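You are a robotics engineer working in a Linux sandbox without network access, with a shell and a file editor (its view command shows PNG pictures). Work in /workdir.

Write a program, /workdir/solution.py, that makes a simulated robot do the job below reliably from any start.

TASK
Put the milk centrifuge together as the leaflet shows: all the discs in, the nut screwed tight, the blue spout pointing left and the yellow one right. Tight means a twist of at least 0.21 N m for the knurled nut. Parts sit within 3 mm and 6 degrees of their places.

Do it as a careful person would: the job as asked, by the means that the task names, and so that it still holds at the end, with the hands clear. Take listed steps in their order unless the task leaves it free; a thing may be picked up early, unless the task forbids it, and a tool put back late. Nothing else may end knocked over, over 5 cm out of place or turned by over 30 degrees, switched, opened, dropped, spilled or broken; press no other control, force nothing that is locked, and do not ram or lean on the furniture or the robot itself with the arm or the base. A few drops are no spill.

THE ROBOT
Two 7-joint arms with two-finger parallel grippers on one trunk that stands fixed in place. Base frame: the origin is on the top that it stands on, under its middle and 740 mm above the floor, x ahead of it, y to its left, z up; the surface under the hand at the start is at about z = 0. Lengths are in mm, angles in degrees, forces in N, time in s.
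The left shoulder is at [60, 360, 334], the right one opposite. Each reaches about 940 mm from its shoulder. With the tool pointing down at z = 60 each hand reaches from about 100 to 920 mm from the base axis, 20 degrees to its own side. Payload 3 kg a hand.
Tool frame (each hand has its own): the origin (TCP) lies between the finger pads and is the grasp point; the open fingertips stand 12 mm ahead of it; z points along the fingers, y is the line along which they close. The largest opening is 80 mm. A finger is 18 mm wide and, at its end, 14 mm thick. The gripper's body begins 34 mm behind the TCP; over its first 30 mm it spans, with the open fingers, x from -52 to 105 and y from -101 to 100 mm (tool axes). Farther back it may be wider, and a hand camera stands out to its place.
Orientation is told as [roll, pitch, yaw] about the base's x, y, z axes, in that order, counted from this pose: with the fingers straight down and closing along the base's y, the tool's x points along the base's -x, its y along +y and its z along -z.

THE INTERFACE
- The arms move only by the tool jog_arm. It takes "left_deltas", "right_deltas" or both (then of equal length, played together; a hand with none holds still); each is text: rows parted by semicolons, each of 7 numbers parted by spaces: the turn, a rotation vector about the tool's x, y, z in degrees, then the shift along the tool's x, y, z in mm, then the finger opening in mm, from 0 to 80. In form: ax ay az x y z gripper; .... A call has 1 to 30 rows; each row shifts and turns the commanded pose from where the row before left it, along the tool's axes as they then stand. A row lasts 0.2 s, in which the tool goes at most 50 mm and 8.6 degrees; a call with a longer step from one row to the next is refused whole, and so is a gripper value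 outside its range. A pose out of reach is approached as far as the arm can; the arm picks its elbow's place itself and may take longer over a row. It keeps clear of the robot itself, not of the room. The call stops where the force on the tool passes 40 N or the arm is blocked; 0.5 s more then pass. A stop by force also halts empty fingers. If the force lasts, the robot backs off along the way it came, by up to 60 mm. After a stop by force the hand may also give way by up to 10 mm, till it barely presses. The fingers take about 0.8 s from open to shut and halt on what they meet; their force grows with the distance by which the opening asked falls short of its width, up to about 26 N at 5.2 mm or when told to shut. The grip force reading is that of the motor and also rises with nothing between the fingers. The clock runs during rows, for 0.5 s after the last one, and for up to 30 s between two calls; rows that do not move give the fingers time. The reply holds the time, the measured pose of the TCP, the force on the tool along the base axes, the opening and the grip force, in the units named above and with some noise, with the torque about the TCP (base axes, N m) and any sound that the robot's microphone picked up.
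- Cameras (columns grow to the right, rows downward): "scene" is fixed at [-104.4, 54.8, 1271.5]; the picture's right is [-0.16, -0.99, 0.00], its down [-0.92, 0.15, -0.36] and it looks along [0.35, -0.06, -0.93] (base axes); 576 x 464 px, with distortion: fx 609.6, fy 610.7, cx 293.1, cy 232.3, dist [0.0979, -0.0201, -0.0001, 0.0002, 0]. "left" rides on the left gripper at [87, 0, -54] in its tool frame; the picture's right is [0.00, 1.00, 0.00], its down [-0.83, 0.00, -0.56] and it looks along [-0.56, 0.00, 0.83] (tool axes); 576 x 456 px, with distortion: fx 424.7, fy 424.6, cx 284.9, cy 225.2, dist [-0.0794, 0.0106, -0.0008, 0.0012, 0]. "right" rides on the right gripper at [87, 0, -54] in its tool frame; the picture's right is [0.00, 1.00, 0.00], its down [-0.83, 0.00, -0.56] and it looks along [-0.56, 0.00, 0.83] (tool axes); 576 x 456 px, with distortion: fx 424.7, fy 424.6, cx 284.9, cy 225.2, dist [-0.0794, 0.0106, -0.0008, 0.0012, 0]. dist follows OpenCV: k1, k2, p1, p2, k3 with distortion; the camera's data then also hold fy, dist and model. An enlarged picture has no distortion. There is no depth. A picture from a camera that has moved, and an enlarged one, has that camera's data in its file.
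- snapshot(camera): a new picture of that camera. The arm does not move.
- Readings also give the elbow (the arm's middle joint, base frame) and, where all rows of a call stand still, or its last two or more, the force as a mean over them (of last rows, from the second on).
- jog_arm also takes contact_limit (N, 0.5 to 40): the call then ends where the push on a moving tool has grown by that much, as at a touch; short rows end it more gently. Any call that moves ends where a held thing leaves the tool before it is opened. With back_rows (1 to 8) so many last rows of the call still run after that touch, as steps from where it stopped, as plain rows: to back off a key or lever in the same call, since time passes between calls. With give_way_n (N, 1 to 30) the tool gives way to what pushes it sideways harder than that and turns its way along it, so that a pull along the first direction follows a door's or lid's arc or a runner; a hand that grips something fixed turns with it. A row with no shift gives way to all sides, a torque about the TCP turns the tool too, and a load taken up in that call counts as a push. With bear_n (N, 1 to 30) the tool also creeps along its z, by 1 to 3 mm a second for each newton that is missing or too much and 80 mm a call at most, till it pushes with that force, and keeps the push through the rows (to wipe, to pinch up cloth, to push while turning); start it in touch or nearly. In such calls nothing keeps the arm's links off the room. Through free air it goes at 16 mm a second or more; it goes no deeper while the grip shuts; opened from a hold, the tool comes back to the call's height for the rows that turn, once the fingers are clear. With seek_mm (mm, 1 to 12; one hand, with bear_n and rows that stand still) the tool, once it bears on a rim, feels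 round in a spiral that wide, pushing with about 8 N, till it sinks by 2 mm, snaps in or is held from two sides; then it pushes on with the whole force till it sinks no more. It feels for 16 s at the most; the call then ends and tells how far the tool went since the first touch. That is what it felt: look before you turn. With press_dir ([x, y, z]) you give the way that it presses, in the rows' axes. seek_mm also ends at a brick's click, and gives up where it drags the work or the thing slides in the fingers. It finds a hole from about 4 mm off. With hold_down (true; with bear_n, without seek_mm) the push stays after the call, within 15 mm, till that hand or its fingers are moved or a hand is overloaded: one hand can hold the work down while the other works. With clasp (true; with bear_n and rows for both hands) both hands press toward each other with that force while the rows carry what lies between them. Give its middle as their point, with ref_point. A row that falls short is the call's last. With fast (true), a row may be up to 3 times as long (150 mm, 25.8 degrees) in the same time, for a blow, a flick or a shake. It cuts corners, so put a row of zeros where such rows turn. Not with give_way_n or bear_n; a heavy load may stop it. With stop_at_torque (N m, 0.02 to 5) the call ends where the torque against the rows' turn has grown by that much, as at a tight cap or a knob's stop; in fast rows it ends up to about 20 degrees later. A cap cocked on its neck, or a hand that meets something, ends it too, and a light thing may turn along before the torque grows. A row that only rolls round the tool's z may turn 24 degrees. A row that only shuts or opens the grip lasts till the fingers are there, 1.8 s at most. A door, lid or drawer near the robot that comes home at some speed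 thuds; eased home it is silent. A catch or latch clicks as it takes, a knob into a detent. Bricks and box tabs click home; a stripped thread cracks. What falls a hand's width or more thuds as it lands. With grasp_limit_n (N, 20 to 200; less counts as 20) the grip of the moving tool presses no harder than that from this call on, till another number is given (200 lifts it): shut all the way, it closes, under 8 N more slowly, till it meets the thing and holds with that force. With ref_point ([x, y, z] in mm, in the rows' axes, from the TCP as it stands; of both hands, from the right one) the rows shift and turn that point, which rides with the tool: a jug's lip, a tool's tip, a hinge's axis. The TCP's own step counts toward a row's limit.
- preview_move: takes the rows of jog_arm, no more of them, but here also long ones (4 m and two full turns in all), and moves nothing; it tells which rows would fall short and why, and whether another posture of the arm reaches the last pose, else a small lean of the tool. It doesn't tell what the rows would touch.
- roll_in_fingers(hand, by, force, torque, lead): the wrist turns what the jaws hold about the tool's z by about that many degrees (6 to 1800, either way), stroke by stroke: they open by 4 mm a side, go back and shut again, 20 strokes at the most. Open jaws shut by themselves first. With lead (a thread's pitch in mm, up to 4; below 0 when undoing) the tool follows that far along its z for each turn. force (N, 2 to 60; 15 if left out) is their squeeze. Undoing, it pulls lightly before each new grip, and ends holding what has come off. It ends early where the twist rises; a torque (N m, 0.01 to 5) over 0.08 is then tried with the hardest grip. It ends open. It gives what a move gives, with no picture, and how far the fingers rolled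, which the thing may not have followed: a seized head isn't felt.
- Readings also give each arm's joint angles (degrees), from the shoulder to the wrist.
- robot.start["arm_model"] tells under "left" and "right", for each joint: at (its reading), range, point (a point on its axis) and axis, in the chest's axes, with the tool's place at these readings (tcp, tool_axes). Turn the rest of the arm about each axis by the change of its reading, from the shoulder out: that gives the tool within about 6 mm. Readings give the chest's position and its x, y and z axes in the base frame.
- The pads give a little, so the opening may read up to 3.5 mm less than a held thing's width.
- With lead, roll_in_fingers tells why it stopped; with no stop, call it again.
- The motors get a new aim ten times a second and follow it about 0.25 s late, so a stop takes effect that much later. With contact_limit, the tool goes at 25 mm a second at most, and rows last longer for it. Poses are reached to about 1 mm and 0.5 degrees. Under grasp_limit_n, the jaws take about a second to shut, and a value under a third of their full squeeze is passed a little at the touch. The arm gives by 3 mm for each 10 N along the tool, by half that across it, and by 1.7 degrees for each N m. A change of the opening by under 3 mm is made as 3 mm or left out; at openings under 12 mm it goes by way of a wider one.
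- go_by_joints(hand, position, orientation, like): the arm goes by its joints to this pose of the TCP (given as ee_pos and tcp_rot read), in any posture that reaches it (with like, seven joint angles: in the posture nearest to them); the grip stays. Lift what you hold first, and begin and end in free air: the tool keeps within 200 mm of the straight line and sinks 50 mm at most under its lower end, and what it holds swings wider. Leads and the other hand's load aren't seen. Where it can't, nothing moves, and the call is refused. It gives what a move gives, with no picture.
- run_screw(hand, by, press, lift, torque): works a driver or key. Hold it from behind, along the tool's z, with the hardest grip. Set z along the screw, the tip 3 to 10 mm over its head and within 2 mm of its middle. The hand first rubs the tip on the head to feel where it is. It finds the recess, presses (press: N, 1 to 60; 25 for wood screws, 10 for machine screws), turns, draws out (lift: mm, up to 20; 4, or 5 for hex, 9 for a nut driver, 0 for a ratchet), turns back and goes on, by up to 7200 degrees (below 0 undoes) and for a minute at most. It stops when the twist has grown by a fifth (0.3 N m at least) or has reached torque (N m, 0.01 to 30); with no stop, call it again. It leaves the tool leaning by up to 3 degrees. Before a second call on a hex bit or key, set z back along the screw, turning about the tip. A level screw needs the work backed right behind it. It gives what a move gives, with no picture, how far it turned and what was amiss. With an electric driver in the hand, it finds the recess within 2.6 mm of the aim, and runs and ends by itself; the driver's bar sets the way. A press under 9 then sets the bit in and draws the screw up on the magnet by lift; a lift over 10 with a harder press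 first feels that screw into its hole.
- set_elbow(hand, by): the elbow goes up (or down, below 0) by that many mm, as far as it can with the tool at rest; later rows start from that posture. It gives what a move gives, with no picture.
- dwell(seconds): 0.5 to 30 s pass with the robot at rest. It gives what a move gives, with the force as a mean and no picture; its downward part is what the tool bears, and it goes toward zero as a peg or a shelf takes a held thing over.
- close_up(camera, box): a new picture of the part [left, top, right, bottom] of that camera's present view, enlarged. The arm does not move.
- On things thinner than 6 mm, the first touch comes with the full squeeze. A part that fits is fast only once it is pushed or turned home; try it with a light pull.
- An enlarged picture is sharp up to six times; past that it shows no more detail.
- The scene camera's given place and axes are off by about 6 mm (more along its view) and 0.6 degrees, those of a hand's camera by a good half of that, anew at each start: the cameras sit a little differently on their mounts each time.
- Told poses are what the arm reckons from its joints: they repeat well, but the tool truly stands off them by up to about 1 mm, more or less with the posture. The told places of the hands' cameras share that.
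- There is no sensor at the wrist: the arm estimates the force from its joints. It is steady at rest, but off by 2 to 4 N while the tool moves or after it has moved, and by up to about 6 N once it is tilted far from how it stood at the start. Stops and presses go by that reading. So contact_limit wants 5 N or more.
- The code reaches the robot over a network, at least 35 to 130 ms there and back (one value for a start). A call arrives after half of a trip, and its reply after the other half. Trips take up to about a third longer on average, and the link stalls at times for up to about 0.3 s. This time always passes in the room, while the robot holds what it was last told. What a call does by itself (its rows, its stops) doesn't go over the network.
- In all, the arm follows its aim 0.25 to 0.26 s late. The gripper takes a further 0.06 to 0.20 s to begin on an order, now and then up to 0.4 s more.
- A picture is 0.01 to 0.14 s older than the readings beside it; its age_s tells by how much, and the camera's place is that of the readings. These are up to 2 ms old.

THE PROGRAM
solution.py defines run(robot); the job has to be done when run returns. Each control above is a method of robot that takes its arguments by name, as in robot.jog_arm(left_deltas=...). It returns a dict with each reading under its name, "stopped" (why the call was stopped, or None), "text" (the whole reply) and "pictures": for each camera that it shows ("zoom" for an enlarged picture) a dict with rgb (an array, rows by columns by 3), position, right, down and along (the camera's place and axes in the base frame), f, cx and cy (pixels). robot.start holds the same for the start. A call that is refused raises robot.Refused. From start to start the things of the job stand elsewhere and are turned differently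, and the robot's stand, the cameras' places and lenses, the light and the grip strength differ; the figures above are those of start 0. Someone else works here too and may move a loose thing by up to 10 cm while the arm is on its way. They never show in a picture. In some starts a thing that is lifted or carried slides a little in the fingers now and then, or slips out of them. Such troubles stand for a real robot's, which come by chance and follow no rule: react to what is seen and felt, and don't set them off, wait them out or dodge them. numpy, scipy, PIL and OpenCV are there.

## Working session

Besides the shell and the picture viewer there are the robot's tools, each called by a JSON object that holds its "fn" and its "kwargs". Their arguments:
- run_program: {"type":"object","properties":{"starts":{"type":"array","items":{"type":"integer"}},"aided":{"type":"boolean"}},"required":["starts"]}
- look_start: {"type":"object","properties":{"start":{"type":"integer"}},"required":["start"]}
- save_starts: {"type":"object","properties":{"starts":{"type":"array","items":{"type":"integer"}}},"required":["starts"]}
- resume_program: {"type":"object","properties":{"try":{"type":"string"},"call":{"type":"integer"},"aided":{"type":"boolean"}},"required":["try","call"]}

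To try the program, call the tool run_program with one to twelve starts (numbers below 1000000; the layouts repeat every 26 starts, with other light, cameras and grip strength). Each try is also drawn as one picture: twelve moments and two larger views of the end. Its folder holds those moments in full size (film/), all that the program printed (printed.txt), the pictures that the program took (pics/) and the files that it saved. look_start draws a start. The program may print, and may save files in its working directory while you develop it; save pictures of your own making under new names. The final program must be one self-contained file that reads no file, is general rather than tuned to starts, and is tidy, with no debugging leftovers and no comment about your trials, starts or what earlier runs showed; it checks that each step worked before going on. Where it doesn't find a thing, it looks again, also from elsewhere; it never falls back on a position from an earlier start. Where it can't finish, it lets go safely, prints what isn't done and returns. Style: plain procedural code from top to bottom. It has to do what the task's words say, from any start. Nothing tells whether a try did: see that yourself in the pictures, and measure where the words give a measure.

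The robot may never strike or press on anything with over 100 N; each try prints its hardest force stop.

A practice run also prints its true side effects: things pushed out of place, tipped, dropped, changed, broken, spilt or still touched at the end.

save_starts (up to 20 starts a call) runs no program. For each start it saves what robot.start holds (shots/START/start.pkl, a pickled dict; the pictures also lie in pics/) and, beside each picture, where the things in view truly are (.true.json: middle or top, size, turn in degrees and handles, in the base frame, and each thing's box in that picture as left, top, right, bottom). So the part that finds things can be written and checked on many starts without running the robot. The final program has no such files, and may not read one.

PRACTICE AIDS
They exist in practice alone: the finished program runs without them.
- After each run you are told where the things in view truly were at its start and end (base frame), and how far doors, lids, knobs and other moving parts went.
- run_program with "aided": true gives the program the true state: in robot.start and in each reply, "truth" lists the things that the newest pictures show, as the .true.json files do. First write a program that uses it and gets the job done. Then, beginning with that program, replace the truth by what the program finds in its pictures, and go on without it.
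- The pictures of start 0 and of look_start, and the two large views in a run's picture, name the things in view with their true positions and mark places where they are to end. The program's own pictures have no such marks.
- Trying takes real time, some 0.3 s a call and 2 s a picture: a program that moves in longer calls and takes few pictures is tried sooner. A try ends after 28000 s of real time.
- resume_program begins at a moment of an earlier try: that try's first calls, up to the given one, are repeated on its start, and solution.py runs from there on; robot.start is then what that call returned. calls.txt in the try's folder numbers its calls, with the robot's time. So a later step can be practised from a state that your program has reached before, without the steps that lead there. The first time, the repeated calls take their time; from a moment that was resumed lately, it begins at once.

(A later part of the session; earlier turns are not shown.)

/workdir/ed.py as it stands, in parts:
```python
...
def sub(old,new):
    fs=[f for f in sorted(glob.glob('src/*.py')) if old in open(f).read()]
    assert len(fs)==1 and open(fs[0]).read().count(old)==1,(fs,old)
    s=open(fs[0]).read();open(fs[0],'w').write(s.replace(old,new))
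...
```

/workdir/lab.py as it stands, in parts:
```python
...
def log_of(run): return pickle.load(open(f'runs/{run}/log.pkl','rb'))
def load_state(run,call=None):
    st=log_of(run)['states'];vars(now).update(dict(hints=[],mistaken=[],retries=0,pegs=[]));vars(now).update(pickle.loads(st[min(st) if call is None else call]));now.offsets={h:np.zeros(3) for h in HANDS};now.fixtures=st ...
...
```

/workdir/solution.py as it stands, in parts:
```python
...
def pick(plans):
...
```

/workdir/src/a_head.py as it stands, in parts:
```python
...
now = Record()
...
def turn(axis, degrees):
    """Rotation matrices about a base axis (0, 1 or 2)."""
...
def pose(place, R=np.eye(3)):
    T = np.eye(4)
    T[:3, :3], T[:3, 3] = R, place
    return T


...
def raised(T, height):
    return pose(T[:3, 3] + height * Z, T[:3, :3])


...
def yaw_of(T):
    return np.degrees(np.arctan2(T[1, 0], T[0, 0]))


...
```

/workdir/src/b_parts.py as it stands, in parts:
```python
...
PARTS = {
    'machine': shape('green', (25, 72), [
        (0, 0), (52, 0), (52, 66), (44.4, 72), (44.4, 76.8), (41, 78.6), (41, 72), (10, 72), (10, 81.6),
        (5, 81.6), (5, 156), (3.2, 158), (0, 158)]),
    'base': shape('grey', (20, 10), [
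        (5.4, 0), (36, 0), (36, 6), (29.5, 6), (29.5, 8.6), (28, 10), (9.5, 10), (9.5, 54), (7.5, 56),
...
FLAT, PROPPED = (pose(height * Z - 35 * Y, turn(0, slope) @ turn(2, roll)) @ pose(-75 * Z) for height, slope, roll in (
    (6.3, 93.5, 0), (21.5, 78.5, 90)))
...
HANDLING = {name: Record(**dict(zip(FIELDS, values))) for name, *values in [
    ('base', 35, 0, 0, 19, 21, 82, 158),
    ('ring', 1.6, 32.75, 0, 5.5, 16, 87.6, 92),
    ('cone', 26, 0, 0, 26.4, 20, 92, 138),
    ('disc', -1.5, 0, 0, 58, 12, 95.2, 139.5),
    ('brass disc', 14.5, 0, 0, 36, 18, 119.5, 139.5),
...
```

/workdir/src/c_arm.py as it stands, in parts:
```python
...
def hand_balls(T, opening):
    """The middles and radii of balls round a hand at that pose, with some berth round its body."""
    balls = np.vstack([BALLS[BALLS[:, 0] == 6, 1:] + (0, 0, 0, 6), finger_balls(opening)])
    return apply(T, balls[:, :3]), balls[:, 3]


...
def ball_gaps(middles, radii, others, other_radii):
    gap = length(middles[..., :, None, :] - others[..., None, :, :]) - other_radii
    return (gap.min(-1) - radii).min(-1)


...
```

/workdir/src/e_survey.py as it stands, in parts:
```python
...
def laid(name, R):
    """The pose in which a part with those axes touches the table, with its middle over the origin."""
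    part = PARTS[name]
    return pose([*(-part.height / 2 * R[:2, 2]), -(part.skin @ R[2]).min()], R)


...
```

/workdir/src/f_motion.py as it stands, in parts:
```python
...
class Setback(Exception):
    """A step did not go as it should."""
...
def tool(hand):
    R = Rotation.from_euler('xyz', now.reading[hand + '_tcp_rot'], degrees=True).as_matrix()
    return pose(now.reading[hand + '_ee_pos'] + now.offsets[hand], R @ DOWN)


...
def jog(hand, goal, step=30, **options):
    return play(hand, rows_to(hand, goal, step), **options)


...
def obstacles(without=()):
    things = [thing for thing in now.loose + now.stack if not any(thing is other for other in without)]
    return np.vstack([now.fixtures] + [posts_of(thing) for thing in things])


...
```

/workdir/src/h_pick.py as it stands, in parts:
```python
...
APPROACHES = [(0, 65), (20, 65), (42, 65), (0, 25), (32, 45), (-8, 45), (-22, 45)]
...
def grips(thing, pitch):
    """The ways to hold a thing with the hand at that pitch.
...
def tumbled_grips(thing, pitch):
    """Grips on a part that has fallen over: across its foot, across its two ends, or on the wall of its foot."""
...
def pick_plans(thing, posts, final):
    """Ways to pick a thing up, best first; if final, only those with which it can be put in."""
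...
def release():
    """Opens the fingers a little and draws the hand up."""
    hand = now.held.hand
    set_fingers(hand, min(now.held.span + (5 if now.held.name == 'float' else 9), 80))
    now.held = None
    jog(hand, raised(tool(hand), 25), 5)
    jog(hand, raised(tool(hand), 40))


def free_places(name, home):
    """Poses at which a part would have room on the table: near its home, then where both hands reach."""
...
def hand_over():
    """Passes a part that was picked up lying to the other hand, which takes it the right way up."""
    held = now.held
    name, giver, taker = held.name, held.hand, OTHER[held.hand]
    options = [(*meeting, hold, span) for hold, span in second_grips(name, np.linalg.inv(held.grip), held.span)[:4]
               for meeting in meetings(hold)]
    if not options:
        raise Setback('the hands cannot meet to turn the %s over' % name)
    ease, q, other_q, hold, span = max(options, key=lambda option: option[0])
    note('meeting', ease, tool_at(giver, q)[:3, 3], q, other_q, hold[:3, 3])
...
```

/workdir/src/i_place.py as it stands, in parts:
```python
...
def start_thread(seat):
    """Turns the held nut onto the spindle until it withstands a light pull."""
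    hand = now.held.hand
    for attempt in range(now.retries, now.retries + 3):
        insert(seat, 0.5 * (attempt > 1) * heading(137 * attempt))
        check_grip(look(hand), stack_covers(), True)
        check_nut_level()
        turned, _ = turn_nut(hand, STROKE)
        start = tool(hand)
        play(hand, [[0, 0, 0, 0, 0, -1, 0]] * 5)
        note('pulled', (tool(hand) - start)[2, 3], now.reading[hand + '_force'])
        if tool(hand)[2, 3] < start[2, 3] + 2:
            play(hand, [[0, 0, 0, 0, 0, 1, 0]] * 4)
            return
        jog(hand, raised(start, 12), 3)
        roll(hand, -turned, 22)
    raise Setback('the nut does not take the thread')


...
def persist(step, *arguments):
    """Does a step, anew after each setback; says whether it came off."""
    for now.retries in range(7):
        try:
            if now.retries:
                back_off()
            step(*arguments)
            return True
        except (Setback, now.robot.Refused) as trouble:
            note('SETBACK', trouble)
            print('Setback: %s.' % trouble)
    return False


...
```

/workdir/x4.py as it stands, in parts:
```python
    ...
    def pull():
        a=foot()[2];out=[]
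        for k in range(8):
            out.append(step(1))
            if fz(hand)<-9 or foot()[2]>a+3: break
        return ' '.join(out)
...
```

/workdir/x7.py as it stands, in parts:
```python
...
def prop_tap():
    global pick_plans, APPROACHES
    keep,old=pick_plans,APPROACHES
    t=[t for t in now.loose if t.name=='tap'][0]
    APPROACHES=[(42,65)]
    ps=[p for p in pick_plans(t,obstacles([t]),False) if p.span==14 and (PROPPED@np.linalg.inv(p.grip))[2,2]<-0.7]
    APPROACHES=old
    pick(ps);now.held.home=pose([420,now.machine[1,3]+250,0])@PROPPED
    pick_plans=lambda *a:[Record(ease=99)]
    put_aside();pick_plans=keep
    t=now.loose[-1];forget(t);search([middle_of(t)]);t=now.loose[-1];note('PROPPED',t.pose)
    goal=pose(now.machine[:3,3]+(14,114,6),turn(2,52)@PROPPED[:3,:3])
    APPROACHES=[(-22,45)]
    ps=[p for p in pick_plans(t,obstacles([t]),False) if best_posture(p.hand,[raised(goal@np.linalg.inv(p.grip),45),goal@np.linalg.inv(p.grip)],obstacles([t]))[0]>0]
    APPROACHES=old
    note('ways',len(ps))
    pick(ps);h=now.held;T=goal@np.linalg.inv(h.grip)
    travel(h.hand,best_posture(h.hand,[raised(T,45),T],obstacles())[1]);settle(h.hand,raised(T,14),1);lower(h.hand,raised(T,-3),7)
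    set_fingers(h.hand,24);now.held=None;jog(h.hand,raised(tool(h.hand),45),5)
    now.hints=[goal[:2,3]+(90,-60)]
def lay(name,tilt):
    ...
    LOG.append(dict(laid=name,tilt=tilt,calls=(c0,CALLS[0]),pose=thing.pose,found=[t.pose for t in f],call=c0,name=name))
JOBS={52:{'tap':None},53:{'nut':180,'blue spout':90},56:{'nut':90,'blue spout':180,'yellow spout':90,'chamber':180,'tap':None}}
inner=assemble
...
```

View /workdir/v/s.png

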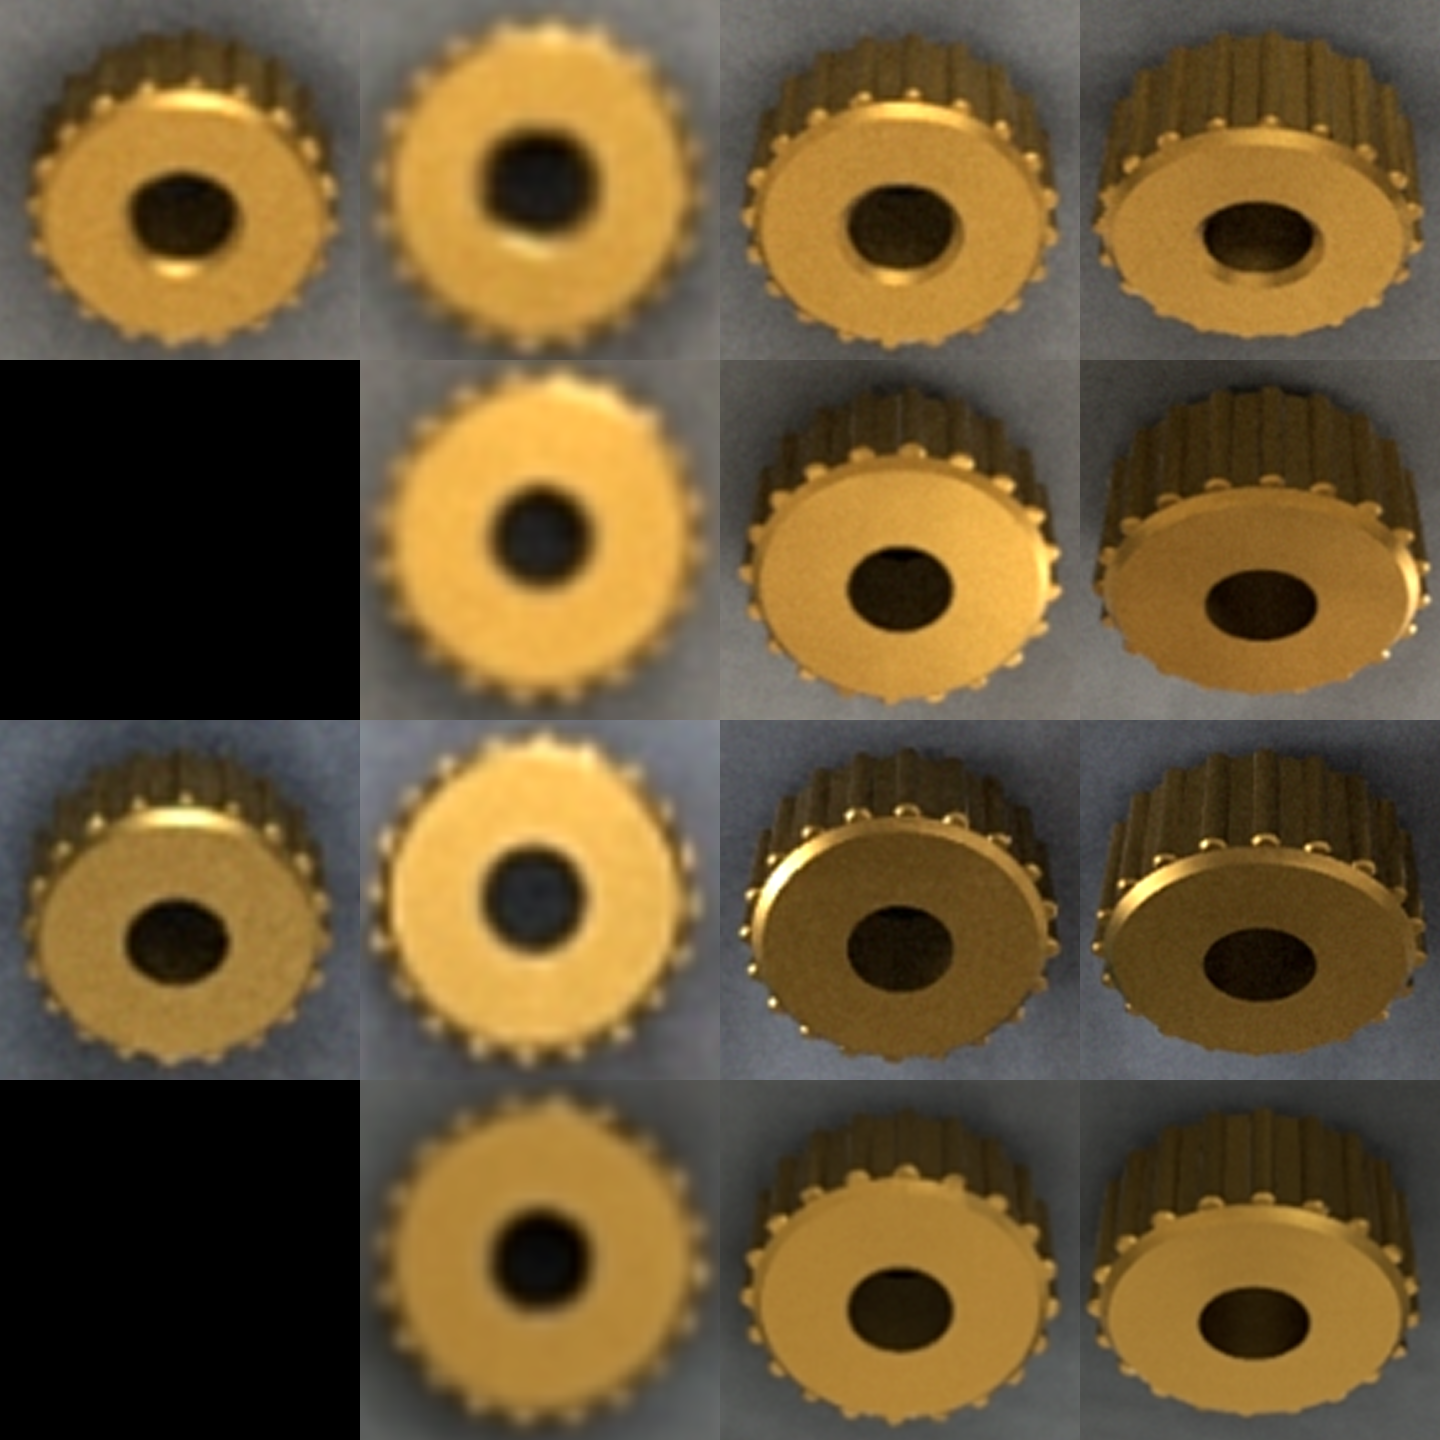

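```bash
cd /workdir; grep -l "does not take the thread" runs/*/notes.txt; grep -h "pulled" runs/03[5-7]*/notes.txt runs/042*/notes.txt | awk '{print ($3>2)?"fail":"ok"}' | sort | uniq -c; cat > t70.py <<'E'
from lab import *
load_state('042_start79')
for name,tilt in (('nut',90),('nut',180),('float',90)):
    t=Record(name=name,pose=laid(name,turn(0,tilt)))
    for pitch in (0,20,42,-22):
        hs=list(tumbled_grips(t,pitch)) if tilt==90 else [(pose(14*Z,turn(0,180))@h,s) for h,s,_ in list(grips(Record(name=name,pose=np.eye(4)),pitch))[:1]]
        for first,fs in hs:
            taken=hand_balls(first,fs+10)
            print(name,tilt,pitch,[round(max(float(ball_gaps(*hand_balls(h,s+HANDLING[name].spare),*taken)) for h,s,_ in grips(Record(name=name,pose=np.eye(4)),p)),1) for p in (0,20,42,55)])
E
python3 t70.py
```

```text
runs/044_start53/notes.txt
     24 ok
nut 90 0 [-6.0, -4.7, 4.0, 15.2]
nut 90 0 [-6.0, -4.7, 4.0, 15.2]
nut 90 20 [-4.4, -2.3, 5.4, 14.3]
nut 90 20 [-4.4, -2.3, 5.4, 14.3]
nut 90 42 [-5.7, 1.2, 5.5, 13.9]
nut 90 42 [-5.7, 1.2, 5.5, 13.9]
nut 90 -22 [-3.0, -0.4, 2.7, 14.0]
nut 90 -22 [-3.0, -0.4, 2.7, 14.0]
nut 180 0 [21.2, 17.7, 14.6, 12.0]
nut 180 20 [17.0, 16.6, 15.7, 12.9]
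nut 180 42 [12.3, 13.6, 14.5, 13.7]
nut 180 -22 [17.3, 16.9, 15.8, 12.9]
float 90 0 [1.5, 0.7, 11.2, 26.1]
float 90 0 [1.5, 0.7, 11.2, 26.1]
float 90 20 [1.2, 0.7, 11.0, 25.7]
float 90 20 [1.2, 0.7, 11.0, 25.7]
float 90 42 [0.7, 1.7, 8.5, 22.9]
float 90 42 [0.7, 1.7, 8.5, 22.9]
float 90 -22 [2.3, 2.3, 10.7, 25.3]
float 90 -22 [2.3, 2.3, 10.7, 25.3]
```

```bash
cd /workdir; python3 - <<'E'
from ed import *
sub('''    """Turns the held nut onto the spindle until it withstands a light pull."""''','''    """Turns the held nut onto the spindle until it withstands a light pull.

    Its two faces look alike, but only one takes the thread: if it does not take, it is turned over.
    """''')
sub("""    raise Setback('the nut does not take the thread')""","""    jog(hand, raised(tool(hand), 40))
    now.held.grip = now.held.grip @ pose(PARTS['nut'].height * Z, turn(0, 180))
    hand_over()
    raise Setback('the nut does not take the thread')""")
sub("for now.retries in range(7):","for now.retries in range(9):")
sub('''    """Passes a part that was picked up lying to the other hand, which takes it the right way up."""''','''    """Passes a part that is held the wrong way up to the other hand, which takes it the right way up."""''')
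s=open('x7.py').read()
s=s.replace("APPROACHES=[(42,65)]","APPROACHES=[(-30,65)]").replace("JOBS={52:{'tap':None},53:{'nut':180,'blue spout':90},56:{'nut':90,'blue spout':180,'yellow spout':90,'chamber':180,'tap':None}}","JOBS={52:{'tap':None,'nut':180},53:{'nut':180,'blue spout':90,'tap':None},56:{'tap':None}}")
open('x7.py','w').write(s)
E
grep -n "def back_off" -A22 src/i_place.py; cat > t71.py <<'E'
from lab import *
for run in ('044_start52','044_start56','042_start79'):
    L=log_of(run)
    for c in sorted(L['states'])[::-1]:
        load_state(run,c)
        if len(now.stack)==19 and now.loose: break
    t=now.loose[0];APPROACHES=[(-30,65)]
    ps=[p for p in pick_plans(t,obstacles([t]),False) if p.span==14 and (PROPPED@np.linalg.inv(p.grip))[2,2]<-0.6]
    print(run,c,[(p.hand,round(p.ease),p.grip[:3,3],(PROPPED@np.linalg.inv(p.grip))[2,:3]) for p in ps])
E
python3 t71.py
```

```text
308:def back_off():
309-    """After a setback: draws the hands up, and puts down what is still held."""
310-    for hand in HANDS:
311-        rise = 50 if tool(hand)[2, 3] < 300 else 0
312-        if now.held and now.held.hand == hand and apart(tool(hand) @ now.held.grip, now.machine) < 20:
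313-            rise = max(rise, 170 - (tool(hand) @ now.held.grip)[2, 3])
314-        here, there = (post_gaps(*hand_balls(raised(tool(hand), up), width(hand)), obstacles()) for up in (0, rise))
315-        if rise and there > min(here, 0) - 3:
316-            jog(hand, raised(tool(hand), rise), 8)
317-    if now.held:
318-        hand = now.held.hand
319-        if empty(hand):
320-            now.held, now.hints = None, [tool(hand)[:2, 3]]
321-        else:
322-            put_aside()
323-
324-
325-def persist(step, *arguments):
326-    """Does a step, anew after each setback; says whether it came off."""
327-    for now.retries in range(9):
328-        try:
329-            if now.retries:
330-                back_off()
044_start52 796 []
044_start56 38 []
042_start79 768 []
```

```bash
cd /workdir; cat > t71.py <<'E'
from lab import *
for run in ('044_start52','042_start82','042_start79'):
    L=log_of(run)
    for c in sorted(L['states'])[::-1]:
        load_state(run,c)
        if len(now.stack)==19 and now.loose: break
    t=now.loose[0];APPROACHES=[(-30,65)];print(t.pose[:3,3],yaw_of(t.pose))
    ps=[p for p in pick_plans(t,obstacles([t]),False)]
    print(run,c,[(p.hand,p.span,round(p.ease),p.grip[:3,3],(PROPPED@np.linalg.inv(p.grip))[2,:3]) for p in ps])
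E
python3 t71.py
```

```text
[ 604.4 -368.4    0. ] 60.01803918577016
044_start52 796 [('right', 14, 98, array([-0.,  0., 79.]), array([-1. ,  0. , -0.2]))]
[ 556.7 -139.6    0. ] 135.58837745758075
042_start82 768 [('right', 14, 98, array([ 0., -0., 79.]), array([ 1. , -0. , -0.2])), ('right', 44, 97, array([ 0.,  0., 79.]), array([ 0. ,  1. , -0.2])), ('right', 14, 96, array([-0.,  0., 79.]), array([-1. ,  0. , -0.2])), ('left', 14, 96, array([ 0., -0., 79.]), array([ 1. , -0. , -0.2])), ('left', 44, 95, array([-0., -0., 79.]), array([-0. , -1. , -0.2])), ('left', 44, 95, array([ 0.,  0., 79.]), array([ 0. ,  1. , -0.2])), ('left', 14, 95, array([-0.,  0., 79.]), array([-1. ,  0. , -0.2])), ('right', 44, 93, array([-0., -0., 79.]), array([-0. , -1. , -0.2]))]
[ 631.9 -560.5    0. ] 130.87655283531902
042_start79 768 [('right', 44, 98, array([ 0.,  0., 79.]), array([ 0. ,  1. , -0.2])), ('right', 14, 97, array([-0.,  0., 79.]), array([-1. ,  0. , -0.2])), ('right', 14, 97, array([ 0., -0., 79.]), array([ 1. , -0. , -0.2])), ('right', 44, 90, array([-0., -0., 79.]), array([-0. , -1. , -0.2]))]
```

```bash
cd /workdir; sed -i 's/APPROACHES=\[(-30,65)\]/APPROACHES[:]=[(-30,65)]/' t71.py; python3 t71.py
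```

```text
[ 604.4 -368.4    0. ] 60.01803918577016
044_start52 796 [('right', 14, 83, array([42.5,  0. , 70. ]), array([-0.9,  0. ,  0.3])), ('right', 44, 65, array([42.5,  0. , 70. ]), array([-0.1,  1. , -0.2]))]
[ 556.7 -139.6    0. ] 135.58837745758075
042_start82 768 [('right', 44, 80, array([42.5,  0. , 70. ]), array([-0.1,  1. , -0.2])), ('left', 14, 78, array([42.5, -0. , 70. ]), array([ 0.7, -0. , -0.7])), ('left', 44, 75, array([42.5,  0. , 70. ]), array([-0.1,  1. , -0.2]))]
[ 631.9 -560.5    0. ] 130.87655283531902
042_start79 768 [('right', 14, 84, array([42.5,  0. , 70. ]), array([-0.9,  0. ,  0.3])), ('right', 14, 82, array([42.5, -0. , 70. ]), array([ 0.7, -0. , -0.7])), ('right', 44, 82, array([42.5,  0. , 70. ]), array([-0.1,  1. , -0.2])), ('right', 44, 74, array([42.5, -0. , 70. ]), array([-0.1, -1. , -0.2]))]
```

```bash
cd /workdir; python3 - <<'E'
s=open('x7.py').read()
s=s.replace(" and (PROPPED@np.linalg.inv(p.grip))[2,2]<-0.7]","]").replace("    pick(ps);now.held.home=pose([420","""    pick(ps);h=now.held
    if (PROPPED@np.linalg.inv(h.grip))[2,2]>0:
        F=pose(0*Z,turn(2,180));h.grip,h.seen,h.first=h.grip@F,h.seen@F,h.first@F
    now.held.home=pose([420""")
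open('x7.py','w').write(s)
E
cat src/*.py x7.py > solution.py; python3 -c "import runpy;runpy.run_path('solution.py')"
```

```text
(no output)
```

{"fn": "run_program", "kwargs": {"starts": [52,53,56], "aided": true}}

```text
start 52: the program ran to its end; ended at 1146 s after 709 calls; force stops 0; side effects: skimmer nut on the floor; picture: runs/045_start52/film.png
truly, at the start (base frame, mm): bowl base middle [509.0, 10.0, 28.0], turned 114.0 degrees; rubber ring middle [609.0, 452.0, 4.0], turned 42.0 degrees; feed cone middle [534.0, 328.0, 24.0], turned -1.0 degrees; cone disc middle [215.0, 288.0, 7.0], turned 165.0 degrees; cone disc middle [299.0, 231.0, 25.0], turned -90.0 degrees; cone disc middle [299.0, 149.0, 25.0], turned -90.0 degrees; cone disc middle [259.0, 22.0, 11.0], turned 141.0 degrees; cone disc middle [381.0, 313.0, 25.0], turned -90.0 degrees; cone disc middle [381.0, 231.0, 25.0], turned -90.0 degrees; cone disc middle [381.0, 149.0, 25.0], turned -90.0 degrees; brass top disc middle [397.0, -3.0, 11.0], turned -42.0 degrees; bowl hood middle [558.0, 218.0, 26.0], turned -132.0 degrees; skim milk spout middle [207.0, -313.0, 26.0], turned -69.0 degrees; cream spout middle [205.0, -540.0, 19.0], turned -143.0 degrees; float chamber middle [445.0, -184.0, 21.0], turned -143.0 degrees; red float middle [616.0, -504.0, 8.0], turned 138.0 degrees
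truly, at the end (base frame, mm): bowl base middle [311.0, -100.0, 110.0], turned 93.0 degrees; bowl hood middle [310.0, -100.0, 122.0], turned -163.0 degrees; skim milk spout middle [207.0, -313.0, 26.0], turned -69.0 degrees; cream spout middle [204.0, -536.0, 19.0], turned -144.0 degrees; float chamber middle [445.0, -184.0, 21.0], turned -143.0 degrees; red float middle [616.0, -504.0, 8.0], turned 138.0 degrees; milk bowl middle [476.0, -425.0, 36.0], turned -85.0 degrees; tap plug middle [605.0, -368.0, 41.0], turned 60.0 degrees
missing []
Setback: the disc is not where it was.
498|655|960 SOUND heard: thud
Setback: the right arm was stopped on its way: stopped (right hand): the held thing left the tool; the commanded pose is now the measured one.
499|658|963 SOUND heard: thud, thud
Setback: something has been moved.
Setback: something has been moved.
Setback: the nut is not where it was.
Setback: no hand gets to the nut.
Setback: the nut is not where it was.
Setback: something has been moved.
Setback: the fingers have missed the nut.
Setback: the nut is not where it was.
Not done: nut, blue spout, yellow spout, chamber, float, tank, tap, pressing the tap home, centring the tank.

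start 53: the program ran to its end; ended at 2405 s after 1278 calls; force stops 4, the hardest at 108 N; side effects: none; picture: runs/045_start53/film.png
truly, at the start (base frame, mm): bowl base middle [601.0, 212.0, 28.0], turned 103.0 degrees; rubber ring middle [530.0, 384.0, 4.0], turned -89.0 degrees; feed cone middle [400.0, 393.0, 24.0], turned -60.0 degrees; cone disc middle [290.0, 416.0, 7.0], turned 139.0 degrees; cone disc middle [313.0, 188.0, 25.0], turned -89.0 degrees; cone disc middle [315.0, 106.0, 25.0], turned -89.0 degrees; cone disc middle [316.0, 24.0, 25.0], turned -89.0 degrees; cone disc middle [393.0, 272.0, 25.0], turned -89.0 degrees; cone disc middle [395.0, 190.0, 25.0], turned -89.0 degrees; cone disc middle [397.0, 108.0, 25.0], turned -89.0 degrees; brass top disc middle [398.0, 26.0, 29.0], turned -89.0 degrees; bowl hood middle [506.0, 248.0, 26.0], turned -90.0 degrees; skim milk spout middle [343.0, -226.0, 26.0], turned -15.0 degrees; cream spout middle [128.0, -498.0, 19.0], turned 179.0 degrees; float chamber middle [514.0, 67.0, 21.0], turned -173.0 degrees; red float middle [295.0, -380.0, 8.0], turned -88.0 degrees
truly, at the end (base frame, mm): skim milk spout middle [310.0, -73.0, 98.0], turned -91.0 degrees; cream spout middle [309.0, -128.0, 137.0], turned -92.0 degrees; milk bowl middle [308.0, -100.0, 222.0], turned 123.0 degrees; tap plug middle [359.0, -6.0, 20.0], turned 140.0 degrees
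missing []
Setback: the nut does not take the thread.
Setback: the blue spout is not where it was.
Setback: the right arm finds no way.
Setback: the fingers have missed the tap.
Setback: no hand gets to the tap.
Setback: no hand gets to the tap.
Setback: no hand gets to the tap.
Setback: the tap is not where it was.
Setback: no hand gets to the tap.
Setback: no hand gets to the tap.
Setback: no hand gets to the tap.
Setback: the tap is not where it was.
Not done: tap, pressing the tap home, centring the tank.

start 56: the program ran to its end; ended at 1227 s after 927 calls; force stops 0; side effects: none; picture: runs/045_start56/film.png
truly, at the start (base frame, mm): bowl base middle [472.0, 63.0, 28.0], turned 89.0 degrees; rubber ring middle [630.0, 335.0, 4.0], turned 98.0 degrees; feed cone middle [575.0, 196.0, 24.0], turned -56.0 degrees; cone disc middle [263.0, 406.0, 25.0], turned -85.0 degrees; cone disc middle [270.0, 324.0, 25.0], turned -85.0 degrees; cone disc middle [278.0, 243.0, 25.0], turned -85.0 degrees; cone disc middle [332.0, 38.0, 11.0], turned -101.0 degrees; cone disc middle [344.0, 413.0, 25.0], turned -85.0 degrees; cone disc middle [352.0, 332.0, 25.0], turned -85.0 degrees; cone disc middle [360.0, 250.0, 25.0], turned -85.0 degrees; brass top disc middle [367.0, 168.0, 29.0], turned -85.0 degrees; bowl hood middle [486.0, 311.0, 26.0], turned 131.0 degrees; skim milk spout middle [139.0, -156.0, 26.0], turned -71.0 degrees; cream spout middle [370.0, -376.0, 19.0], turned -79.0 degrees; float chamber middle [456.0, -126.0, 21.0], turned 107.0 degrees; red float middle [641.0, -603.0, 8.0], turned -122.0 degrees
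truly, at the end (base frame, mm): skim milk spout middle [310.0, -23.0, 98.0], turned -90.0 degrees; cream spout middle [309.0, -78.0, 137.0], turned -90.0 degrees; milk bowl middle [309.0, -51.0, 222.0], turned 57.0 degrees; tap plug middle [310.0, -50.0, 237.0], turned -90.0 degrees
missing []
The centrifuge is put together.
```

```bash
cd /workdir; grep -nE "== lay|LAID|SETB|STOPPED|meeting|offered|Error|PROPPED|ways|plan tap|refused|aside|end gaps" runs/045_start53/notes.txt | grep -v "torque grew" | tail -62 | cut -c1-200; echo; grep -E "SETB|STOPPED|PROPPED|ways|plan tap|aside|search" runs/045_start56/notes.txt | tail -16 | cut -c1-200
```

```text
328:482|596|992 ===== lay nut 180
342:503|622|1035 meeting 32.30 [509.7 106.1 249.8] [ 10.4  24.2  23.7 122.5 113.   65.1  71. ] [-65.4  26.2  62.3 138.9  73.4  72.8 -14. ] [ 0. -0.  0.]
343:504|637|1054 refused right [ -34.    15.8  -36.   145.3 -145.1  -23.6  -10.9] [-14.9   2.1   3.9 127.4 -45.2  -8.2 -22.1]
344:505|639|1057 refused right [-23.1   9.1 -17.4 135.9 -96.7 -16.  -14.6] [-14.9   2.1   3.9 127.4 -45.2  -8.2 -22.1]
345:507|642|1062 refused right [-17.6   2.5   6.  126.4 -50.8  -7.9 -16.9] [  4.2 -11.5  43.7 109.5  54.8   7.3 -33.4]
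346:507|642|1062 refused right [-17.6   2.5   6.  126.4 -50.8  -7.9 -16.9] [ -6.7  -4.5  24.9 117.9   2.   -0.3 -25.1]
347:510|647|1071 refused right [  5.6 -11.3  42.4 109.7  52.5   7.1 -31.8] [ 10.4  24.2  23.7 122.5 113.   65.1  71. ]
348:515|656|1085    offered [-2.5  0.   1.4] [-2.9 -0.  -5.9] 0.30
349:517|658|1089    offered [-0.1  0.1  0.6] [ 0.4 -0.   0.2] 0.25
353:523|670|1104 aside nut [540.  220.9  14. ] 150.00 85.61 [ 63.9 -11.7 -54.4   0.5 -86.7 -44.1  -4.3]
358:537|690|1133 LAID nut 180 calls 533 537 [540.5 220.6  14. ] [   0.    0. -100.] found [(array([541.9, 218.7,   0. ]), array([  0.,   0., 100.]))]
392:596|760|1262 meeting 36.71 [509.3   1.3 249.8] [  4.5  17.2  16.3 132.9 105.7  76.7 -34. ] [-13.5  15.2  23.5 137.2  95.9  80.9  41. ] [ 0.  0. 14.]
393:601|793|1300    offered [0.8 0.6 0.2] [-1.6  0.  -2.7] 0.32
394:603|795|1303    offered [ 0.   0.8 -0.5] [-1.2  0.1 -0.5] 0.32
398:609|806|1317 SETBACK the nut does not take the thread
399:610|808|1320 aside nut [540.  220.9   0. ] 90.00 83.47 [  55.8   47.6  -25.9  -66.  -107.9  -17.8  -10.9]
442:733|985|1672 ===== lay blue spout 90
456:749|1004|1703 meeting 41.01 [560.8  42.7 256.6] [ 18.2  15.8   2.8 113.7  50.5  65.4 -69. ] [ -0.7  15.5  15.3 107.8  52.8  82.6   1. ] [-17.   46.6  25.4]
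457:754|1018|1725    offered [ 0.6  1.9 -0.9] [ 0.5 -0.1  0.2] 0.43
458:756|1021|1728    offered [ 0.2  0.2 -0.2] [-0.1 -0.3  0.1] 0.37
462:762|1030|1743 aside blue spout [ 340.  -644.5   48.4] 180.00 77.94 [-49.8 -25.7 -14.2  46.7 -55.5 -44.6 -42.7]
467:776|1054|1781 LAID blue spout 90 calls 771 776 [ 340.4 -645.    48.4] [  0. 100.   0.] found [(array([ 338.5, -645.8,   48.3]), array([  0.4, 100. ,   0.1]))]
478:794|1083|1820 meeting 40.89 [ 535.8 -140.9  294.4] [  3.7  10.5   3.8 118.1  52.1  84.1  -9. ] [  1.6  20.7  28.5 103.6  41.4  60.3 -59. ] [ 23.5 -40.6  48. ]
479:799|1103|1842    offered [-0.8 -2.5  0. ] [-0.5 -0.8 -0.5] 0.36
480:801|1106|1846    offered [-0.1  0.3  0.3] [-0.2 -0.  -0.2] 0.37
484:807|1115|1858 aside blue spout [600.  300.9   0. ] 60.00 88.27 [ -2.3  -0.1 -27.9  13.8 -43.3 -15.9 -22.8]
491:822|1137|1883 SETBACK the blue spout is not where it was
529:876|1216|1987 SETBACK the right arm finds no way
530:877|1235|2017 aside yellow spout [ 260.  -599.1    0. ] 150.00 79.37 [ -46.2  -29.8   43.5   -1.5  136.8   71.1 -108.5]
618:1019|1416|2233 plan tap right [ -22.8   38.2   -0.5   88.6   13.3   80.8 -159. ] pitch -30 span 14 84.03 99
628:1033|1430|2250 aside tap [618.5 260.9   6.5] -0.00 78.67 [ 86.   15.9  -7.2  -9.1 -78.9 -41.1  89.3]
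633:1052|1469|2318 PROPPED [[  0.2   0.   -1.  618. ]
637:1052|1469|2318 ways 1
639:1054|1489|2330 plan tap left [ 64.5  36.  -48.5 122.9  10.9  52.6  96. ] pitch -22 span 14 63.79 81.96
647:1068|1503|2344    end gaps [159.3  67.5  34.  166.1  -4.   34.4]
648:1069|1506|2348 refused left [102.3  28.1 -97.8 107.4   6.1  89.   86.7] [ 60.1   4.4 -36.7 118.8  20.4  74.1  -9.6]
659:1124|1739|2681 plan tap right [ -35.1   25.8   35.2  123.3 -134.4   10.   -59. ] pitch 42 span 14 -15.55 -5.85
662:1132|1752|2692 STOPPED jog_arm stopped in row 2 (right hand): the force on the tool passed its limit at 40 N (the readings are from after the
668:1140|1760|2700 SETBACK the fingers have missed the tap
673:1149|1804|2764 plan tap right [ -0.5  28.4  -0.6 112.2  44.2  49.9  56. ] pitch 32 span 44 -37.57 -9.01
674:1149|1804|2764    end gaps [166.8  29.9 324.1 171.6  -8.8 113.6]
675:1151|1809|2767 STOPPED go_by_joints stopped (right hand): the force on the tool passed its limit at 100 N (the readings are from after the stop); 
676:1151|1809|2767 SETBACK no hand gets to the tap
679:1155|1818|2775 plan tap right [ -7.4  28.3   3.4 110.7  49.8  57.6  51. ] pitch 42 span 44 -16.39 -6.90
680:1155|1818|2775    end gaps [174.7  29.7 323.4 171.7  -6.7 133.7]
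681:1157|1820|2777 STOPPED go_by_joints stopped (right hand): the force on the tool passed its limit at 64 N (the readings are from after the stop); t
682:1157|1820|2777 SETBACK no hand gets to the tap
685:1161|1826|2783 plan tap right [ -0.5  28.4  -0.6 112.2  44.2  49.9  56. ] pitch 32 span 44 -36.70 -9.01
686:1161|1826|2783    end gaps [174.8  30.1 323.5 171.6  -8.8 113.6]
687:1163|1829|2785 STOPPED go_by_joints stopped (right hand): the force on the tool passed its limit at 108 N (the readings are from after the stop); 
688:1163|1829|2785 SETBACK no hand gets to the tap
691:1167|1835|2791 plan tap right [ -7.4  28.3   3.4 110.7  49.8  57.6  51. ] pitch 42 span 44 -16.39 -6.90
692:1167|1835|2791    end gaps [174.4  29.1 323.5 171.7  -6.7 133.7]
695:1172|1840|2796 SETBACK the tap is not where it was
697:1173|1842|2798    end gaps [178.   -3.2 183.6 174.7  30.  323.6]
700:1177|1857|2841 SETBACK no hand gets to the tap
717:1249|2301|3510 SETBACK no hand gets to the tap
721:1255|2338|3562 SETBACK no hand gets to the tap
726:1262|2391|3625 plan tap right [ -5.4  30.9   0.9 106.1  49.1  60.6  51. ] pitch 42 span 44 -75.63 -7.21
727:1262|2391|3625    end gaps [181.3  52.1 324.  167.8  -7.2 133.7]
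730:1268|2400|3634 SETBACK the tap is not where it was
731:1269|2402|3636    end gaps [174.8  -7.1 183.3 171.  241.9 422.1]

552|701|1056 STOPPED jog_arm stopped in row 26 (right hand): the torque grew by the amount asked; the commanded pose is now the measured on
559|711|1133 STOPPED jog_arm stopped in row 5 (right hand): the torque grew by the amount asked; the commanded pose is now the measured one
566|719|1205 STOPPED jog_arm stopped in row 5 (right hand): the torque grew by the amount asked; the commanded pose is now the measured one
589|752|1275 aside blue spout [560.  289.6   0. ] 180.00 88.22 [-64.4  -5.3  -8.5   8.9   5.   -3.6  -6.4]
753|947|1516 plan tap left [  1.5  45.9  44.9 105.  -74.9  23.2  51. ] pitch -30 span 14 78.07 49.55
767|961|1532 aside tap [501.5 269.6   6.5] 180.00 86.53 [  4.7   1.3 -43.  -19.1  78.4  72.6 -43.8]
785|997|1579 search [534.6 269.2] ['tap'] 1 tap [502.  269.1  10.4] 77 0.49
785|997|1594    search gives [501.9 269.3   6.5] 79 0.48
785|997|1594 PROPPED [[ -0.2  -0.    1.  501.9]
785|997|1594 ways 1
787|1014|1605 plan tap left [   5.3   19.9    5.5  135.2   61.1   20.8 -139. ] pitch -22 span 14 77.65 99
813|1061|1659 search [413.8   3.6] ['tap'] 1 tap [323.7  64.7   4.6] 79 0.60
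813|1061|1678    search gives [323.9  64.3   5.7] 77 0.47
815|1084|1697 plan tap left [-19.   27.9  56.7 151.9   0.4   1.2 -99. ] pitch -22 span 14 63.97 14.41
830|1102|1717 aside tap [501.5 269.6   6.5] 180.00 80.14 [ 14.4 -12.7 -40.4 -13.7  57.2  16.3 -37.3]
843|1125|1746 plan tap left [  8.2  32.    0.4 107.4   4.4  70.8   6. ] pitch 42 span 14 80.16 93.12
```

```bash
cd /workdir; grep -A200 "===== lay nut" runs/045_start52/notes.txt | grep -E "SETB|STOPPED|search|measured|review|shut|meeting|place" | cut -c1-150 | head -70
```

```text
482|626|916    review nut 0.42 1.12
482|626|916    review float 0.32 0.84
482|626|916    review tank 0.35 0.46
486|630|921 measured nut [ 534.3 -556.2   -0.6] [ 1.   1.1 -0.6] tilt 0.39 0.42
488|631|922 measured nut [ 534.4 -556.1   -0.3] [ 0.2  0.4 -0.2] tilt 0.75 0.42
493|638|927 shut 29.00 31.10 [-0.2, 1.3, 0.5]
497|641|944 meeting 33.43 [ 510.2 -134.5  250.3] [ -77.5   76.8   82.4  144.    31.5   28.6 -109. ] [ -1.9  21.5  29.8 128.3 107.7  67.9 -49. ] [ 0. -
498|655|960 STOPPED go_by_joints stopped (right hand): the held thing left the tool; the commanded pose is now the measured one
498|655|960 SETBACK the right arm was stopped on its way: stopped (right hand): the held thing left the tool; the commanded pose is now the measured o
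506|672|981 search [ 731.  -357.6] ['nut'] 1 nut [ 562.5 -311.6   22.6] 111 0.25
514|693|1011 search [ 250.  -579.8] ['nut'] 1 nut [ 158.8 -585.9   12.5] 84 0.40
514|693|1015    search gives [ 159.8 -538.5   12.3] 101 0.39
516|701|1022    review yellow spout 0.45 0.67
516|701|1022    review blue spout 0.41 0.65
516|701|1022    review nut 0.20 4.20
520|707|1030 search [ 159.8 -538.5] ['nut'] 1 nut [ 148.9 -570.3   14. ] 87 0.39
520|707|1034    search gives [ 162.1 -538.1   16.7] 101 0.28
522|713|1039 search [ 159.8 -538.5] ['nut'] 1 nut [ 198.6 -579.5   17.1] 97 0.39
522|713|1042    search gives [ 158.6 -580.4   14.3] 94 0.31
522|713|1042 SETBACK something has been moved
525|722|1050    review yellow spout 0.43 0.54
525|722|1050    review nut 0.44 6.48
529|728|1057 search [ 158.6 -580.4] ['nut'] 1 nut [ 251.1 -582.2   14.2] 93 0.43
529|728|1060    search gives [ 269.3 -551.    10.3] 74 0.24
531|733|1064 search [ 158.6 -580.4] ['nut'] 1 nut [ 203.3 -579.5   13.2] 88 0.32
531|733|1068    search gives [ 194.8 -580.5   17.9] 93 0.26
535|746|1078 search [ 158.6 -580.4] ['nut'] 1 nut [ 167.3 -535.9   16.7] 92 0.24
535|746|1081    search gives [ 189.6 -584.    19.5] 92 0.29
535|746|1081 SETBACK something has been moved
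540|759|1091    review yellow spout 0.46 0.63
540|759|1091    review nut 0.29 2.96
546|767|1098 measured nut [ 186.5 -584.9   23.7] [-3.1 -1.   4.2] tilt 91.85 0.15
546|767|1098 SETBACK the nut is not where it was
553|782|1113 search [ 189.6 -584. ] ['nut'] 1 nut [ 288.3 -495.    20.4] 106 0.41
553|782|1116    search gives [ 255.3 -501.4   20.9] 90 0.22
555|788|1121 search [ 189.6 -584. ] ['nut'] 1 nut [ 160.8 -585.9   14.5] 88 0.40
555|788|1125    search gives [ 152.6 -573.3   19.2] 102 0.27
558|799|1134 search [ 189.6 -584. ] ['nut'] 1 nut [ 166.6 -535.2   16.4] 96 0.33
558|799|1137    search gives [ 162.5 -585.3   29.9] 89 0.25
566|818|1153 search [ 319.6 -584. ] ['nut'] 1 nut [ 162.8 -533.7   18.1] 107 0.37
569|829|1165 search [ 319.6 -584. ] ['nut'] 1 nut [ 276.4 -547.7   14.5] 83 0.32
573|841|1181 search [ 189.6 -454. ] ['nut'] 1 nut [ 288.5 -550.6   20.7] 107 0.43
573|841|1185    search gives [ 263.  -528.2   17.8] 92 0.23
575|846|1188 search [ 189.6 -454. ] ['nut'] 1 nut [ 192.8 -584.6   20.3] 104 0.32
579|859|1203 search [  59.6 -584. ] ['nut'] 1 nut [ 199.7 -579.2   17.5] 99 0.30
583|869|1216 search [ 189.6 -714. ] ['nut'] 1 nut [ 227.4 -575.4   15.1] 72 0.40
583|869|1220    search gives [ 191.2 -577.4   19.9] 52 0.28
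589|886|1235 search [ 250.  -579.8] ['nut'] 1 nut [ 176.5 -556.1   17.4] 96 0.27
589|886|1238    search gives [ 155.3 -573.7   28.3] 96 0.22
595|900|1251 search [ 520.  -579.8] ['nut'] 1 nut [ 554.1 -346.6   13.8] 59 0.36
612|940|1302 SETBACK no hand gets to the nut
617|951|1311 search [ 191.2 -577.4] ['nut'] 1 nut [ 160.8 -586.2   14.5] 89 0.40
617|951|1314    search gives [ 152.6 -573.5   18.4] 101 0.27
619|957|1318 search [ 191.2 -577.4] ['nut'] 1 nut [ 251.9 -548.    14.6] 94 0.25
619|957|1321    search gives [ 260.9 -513.    21.2] 90 0.24
621|961|1325 search [ 191.2 -577.4] ['nut'] 1 nut [ 194.3 -580.1   14.7] 90 0.22
621|961|1328    search gives [ 162.6 -585.1   22.7] 89 0.25
628|979|1343 search [ 321.2 -577.4] ['nut'] 1 nut [ 176.5 -561.3   16.1] 103 0.32
628|979|1346    search gives [ 157.4 -539.9   18.7] 106 0.30
632|990|1355    review yellow spout 0.43 0.92
632|990|1355    review blue spout 0.36 1.24
632|990|1355    review nut 0.19 3.73
636|995|1362 search [ 157.4 -539.9] ['nut'] 1 nut [ 148.9 -570.2   14.1] 87 0.39
636|995|1365    search gives [ 161.8 -538.2   15.1] 101 0.28
638|1001|1369 search [ 157.4 -539.9] ['nut'] 1 nut [ 254.2 -551.5   12.3] 80 0.32
638|1001|1372    search gives [ 288.6 -533.    20.4] 98 0.25
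640|1006|1376 search [ 157.4 -539.9] ['nut'] 1 nut [ 244.8 -488.6   15.1] 81 0.24
640|1006|1379    search gives [ 290.  -510.8   16.2] 97 0.23
644|1017|1389 search [ 287.4 -539.9] ['nut'] 1 nut [ 152.2 -574.9   15.8] 95 0.45
644|1017|1393    search gives [ 158.5 -541.5   18. ] 102 0.33
```

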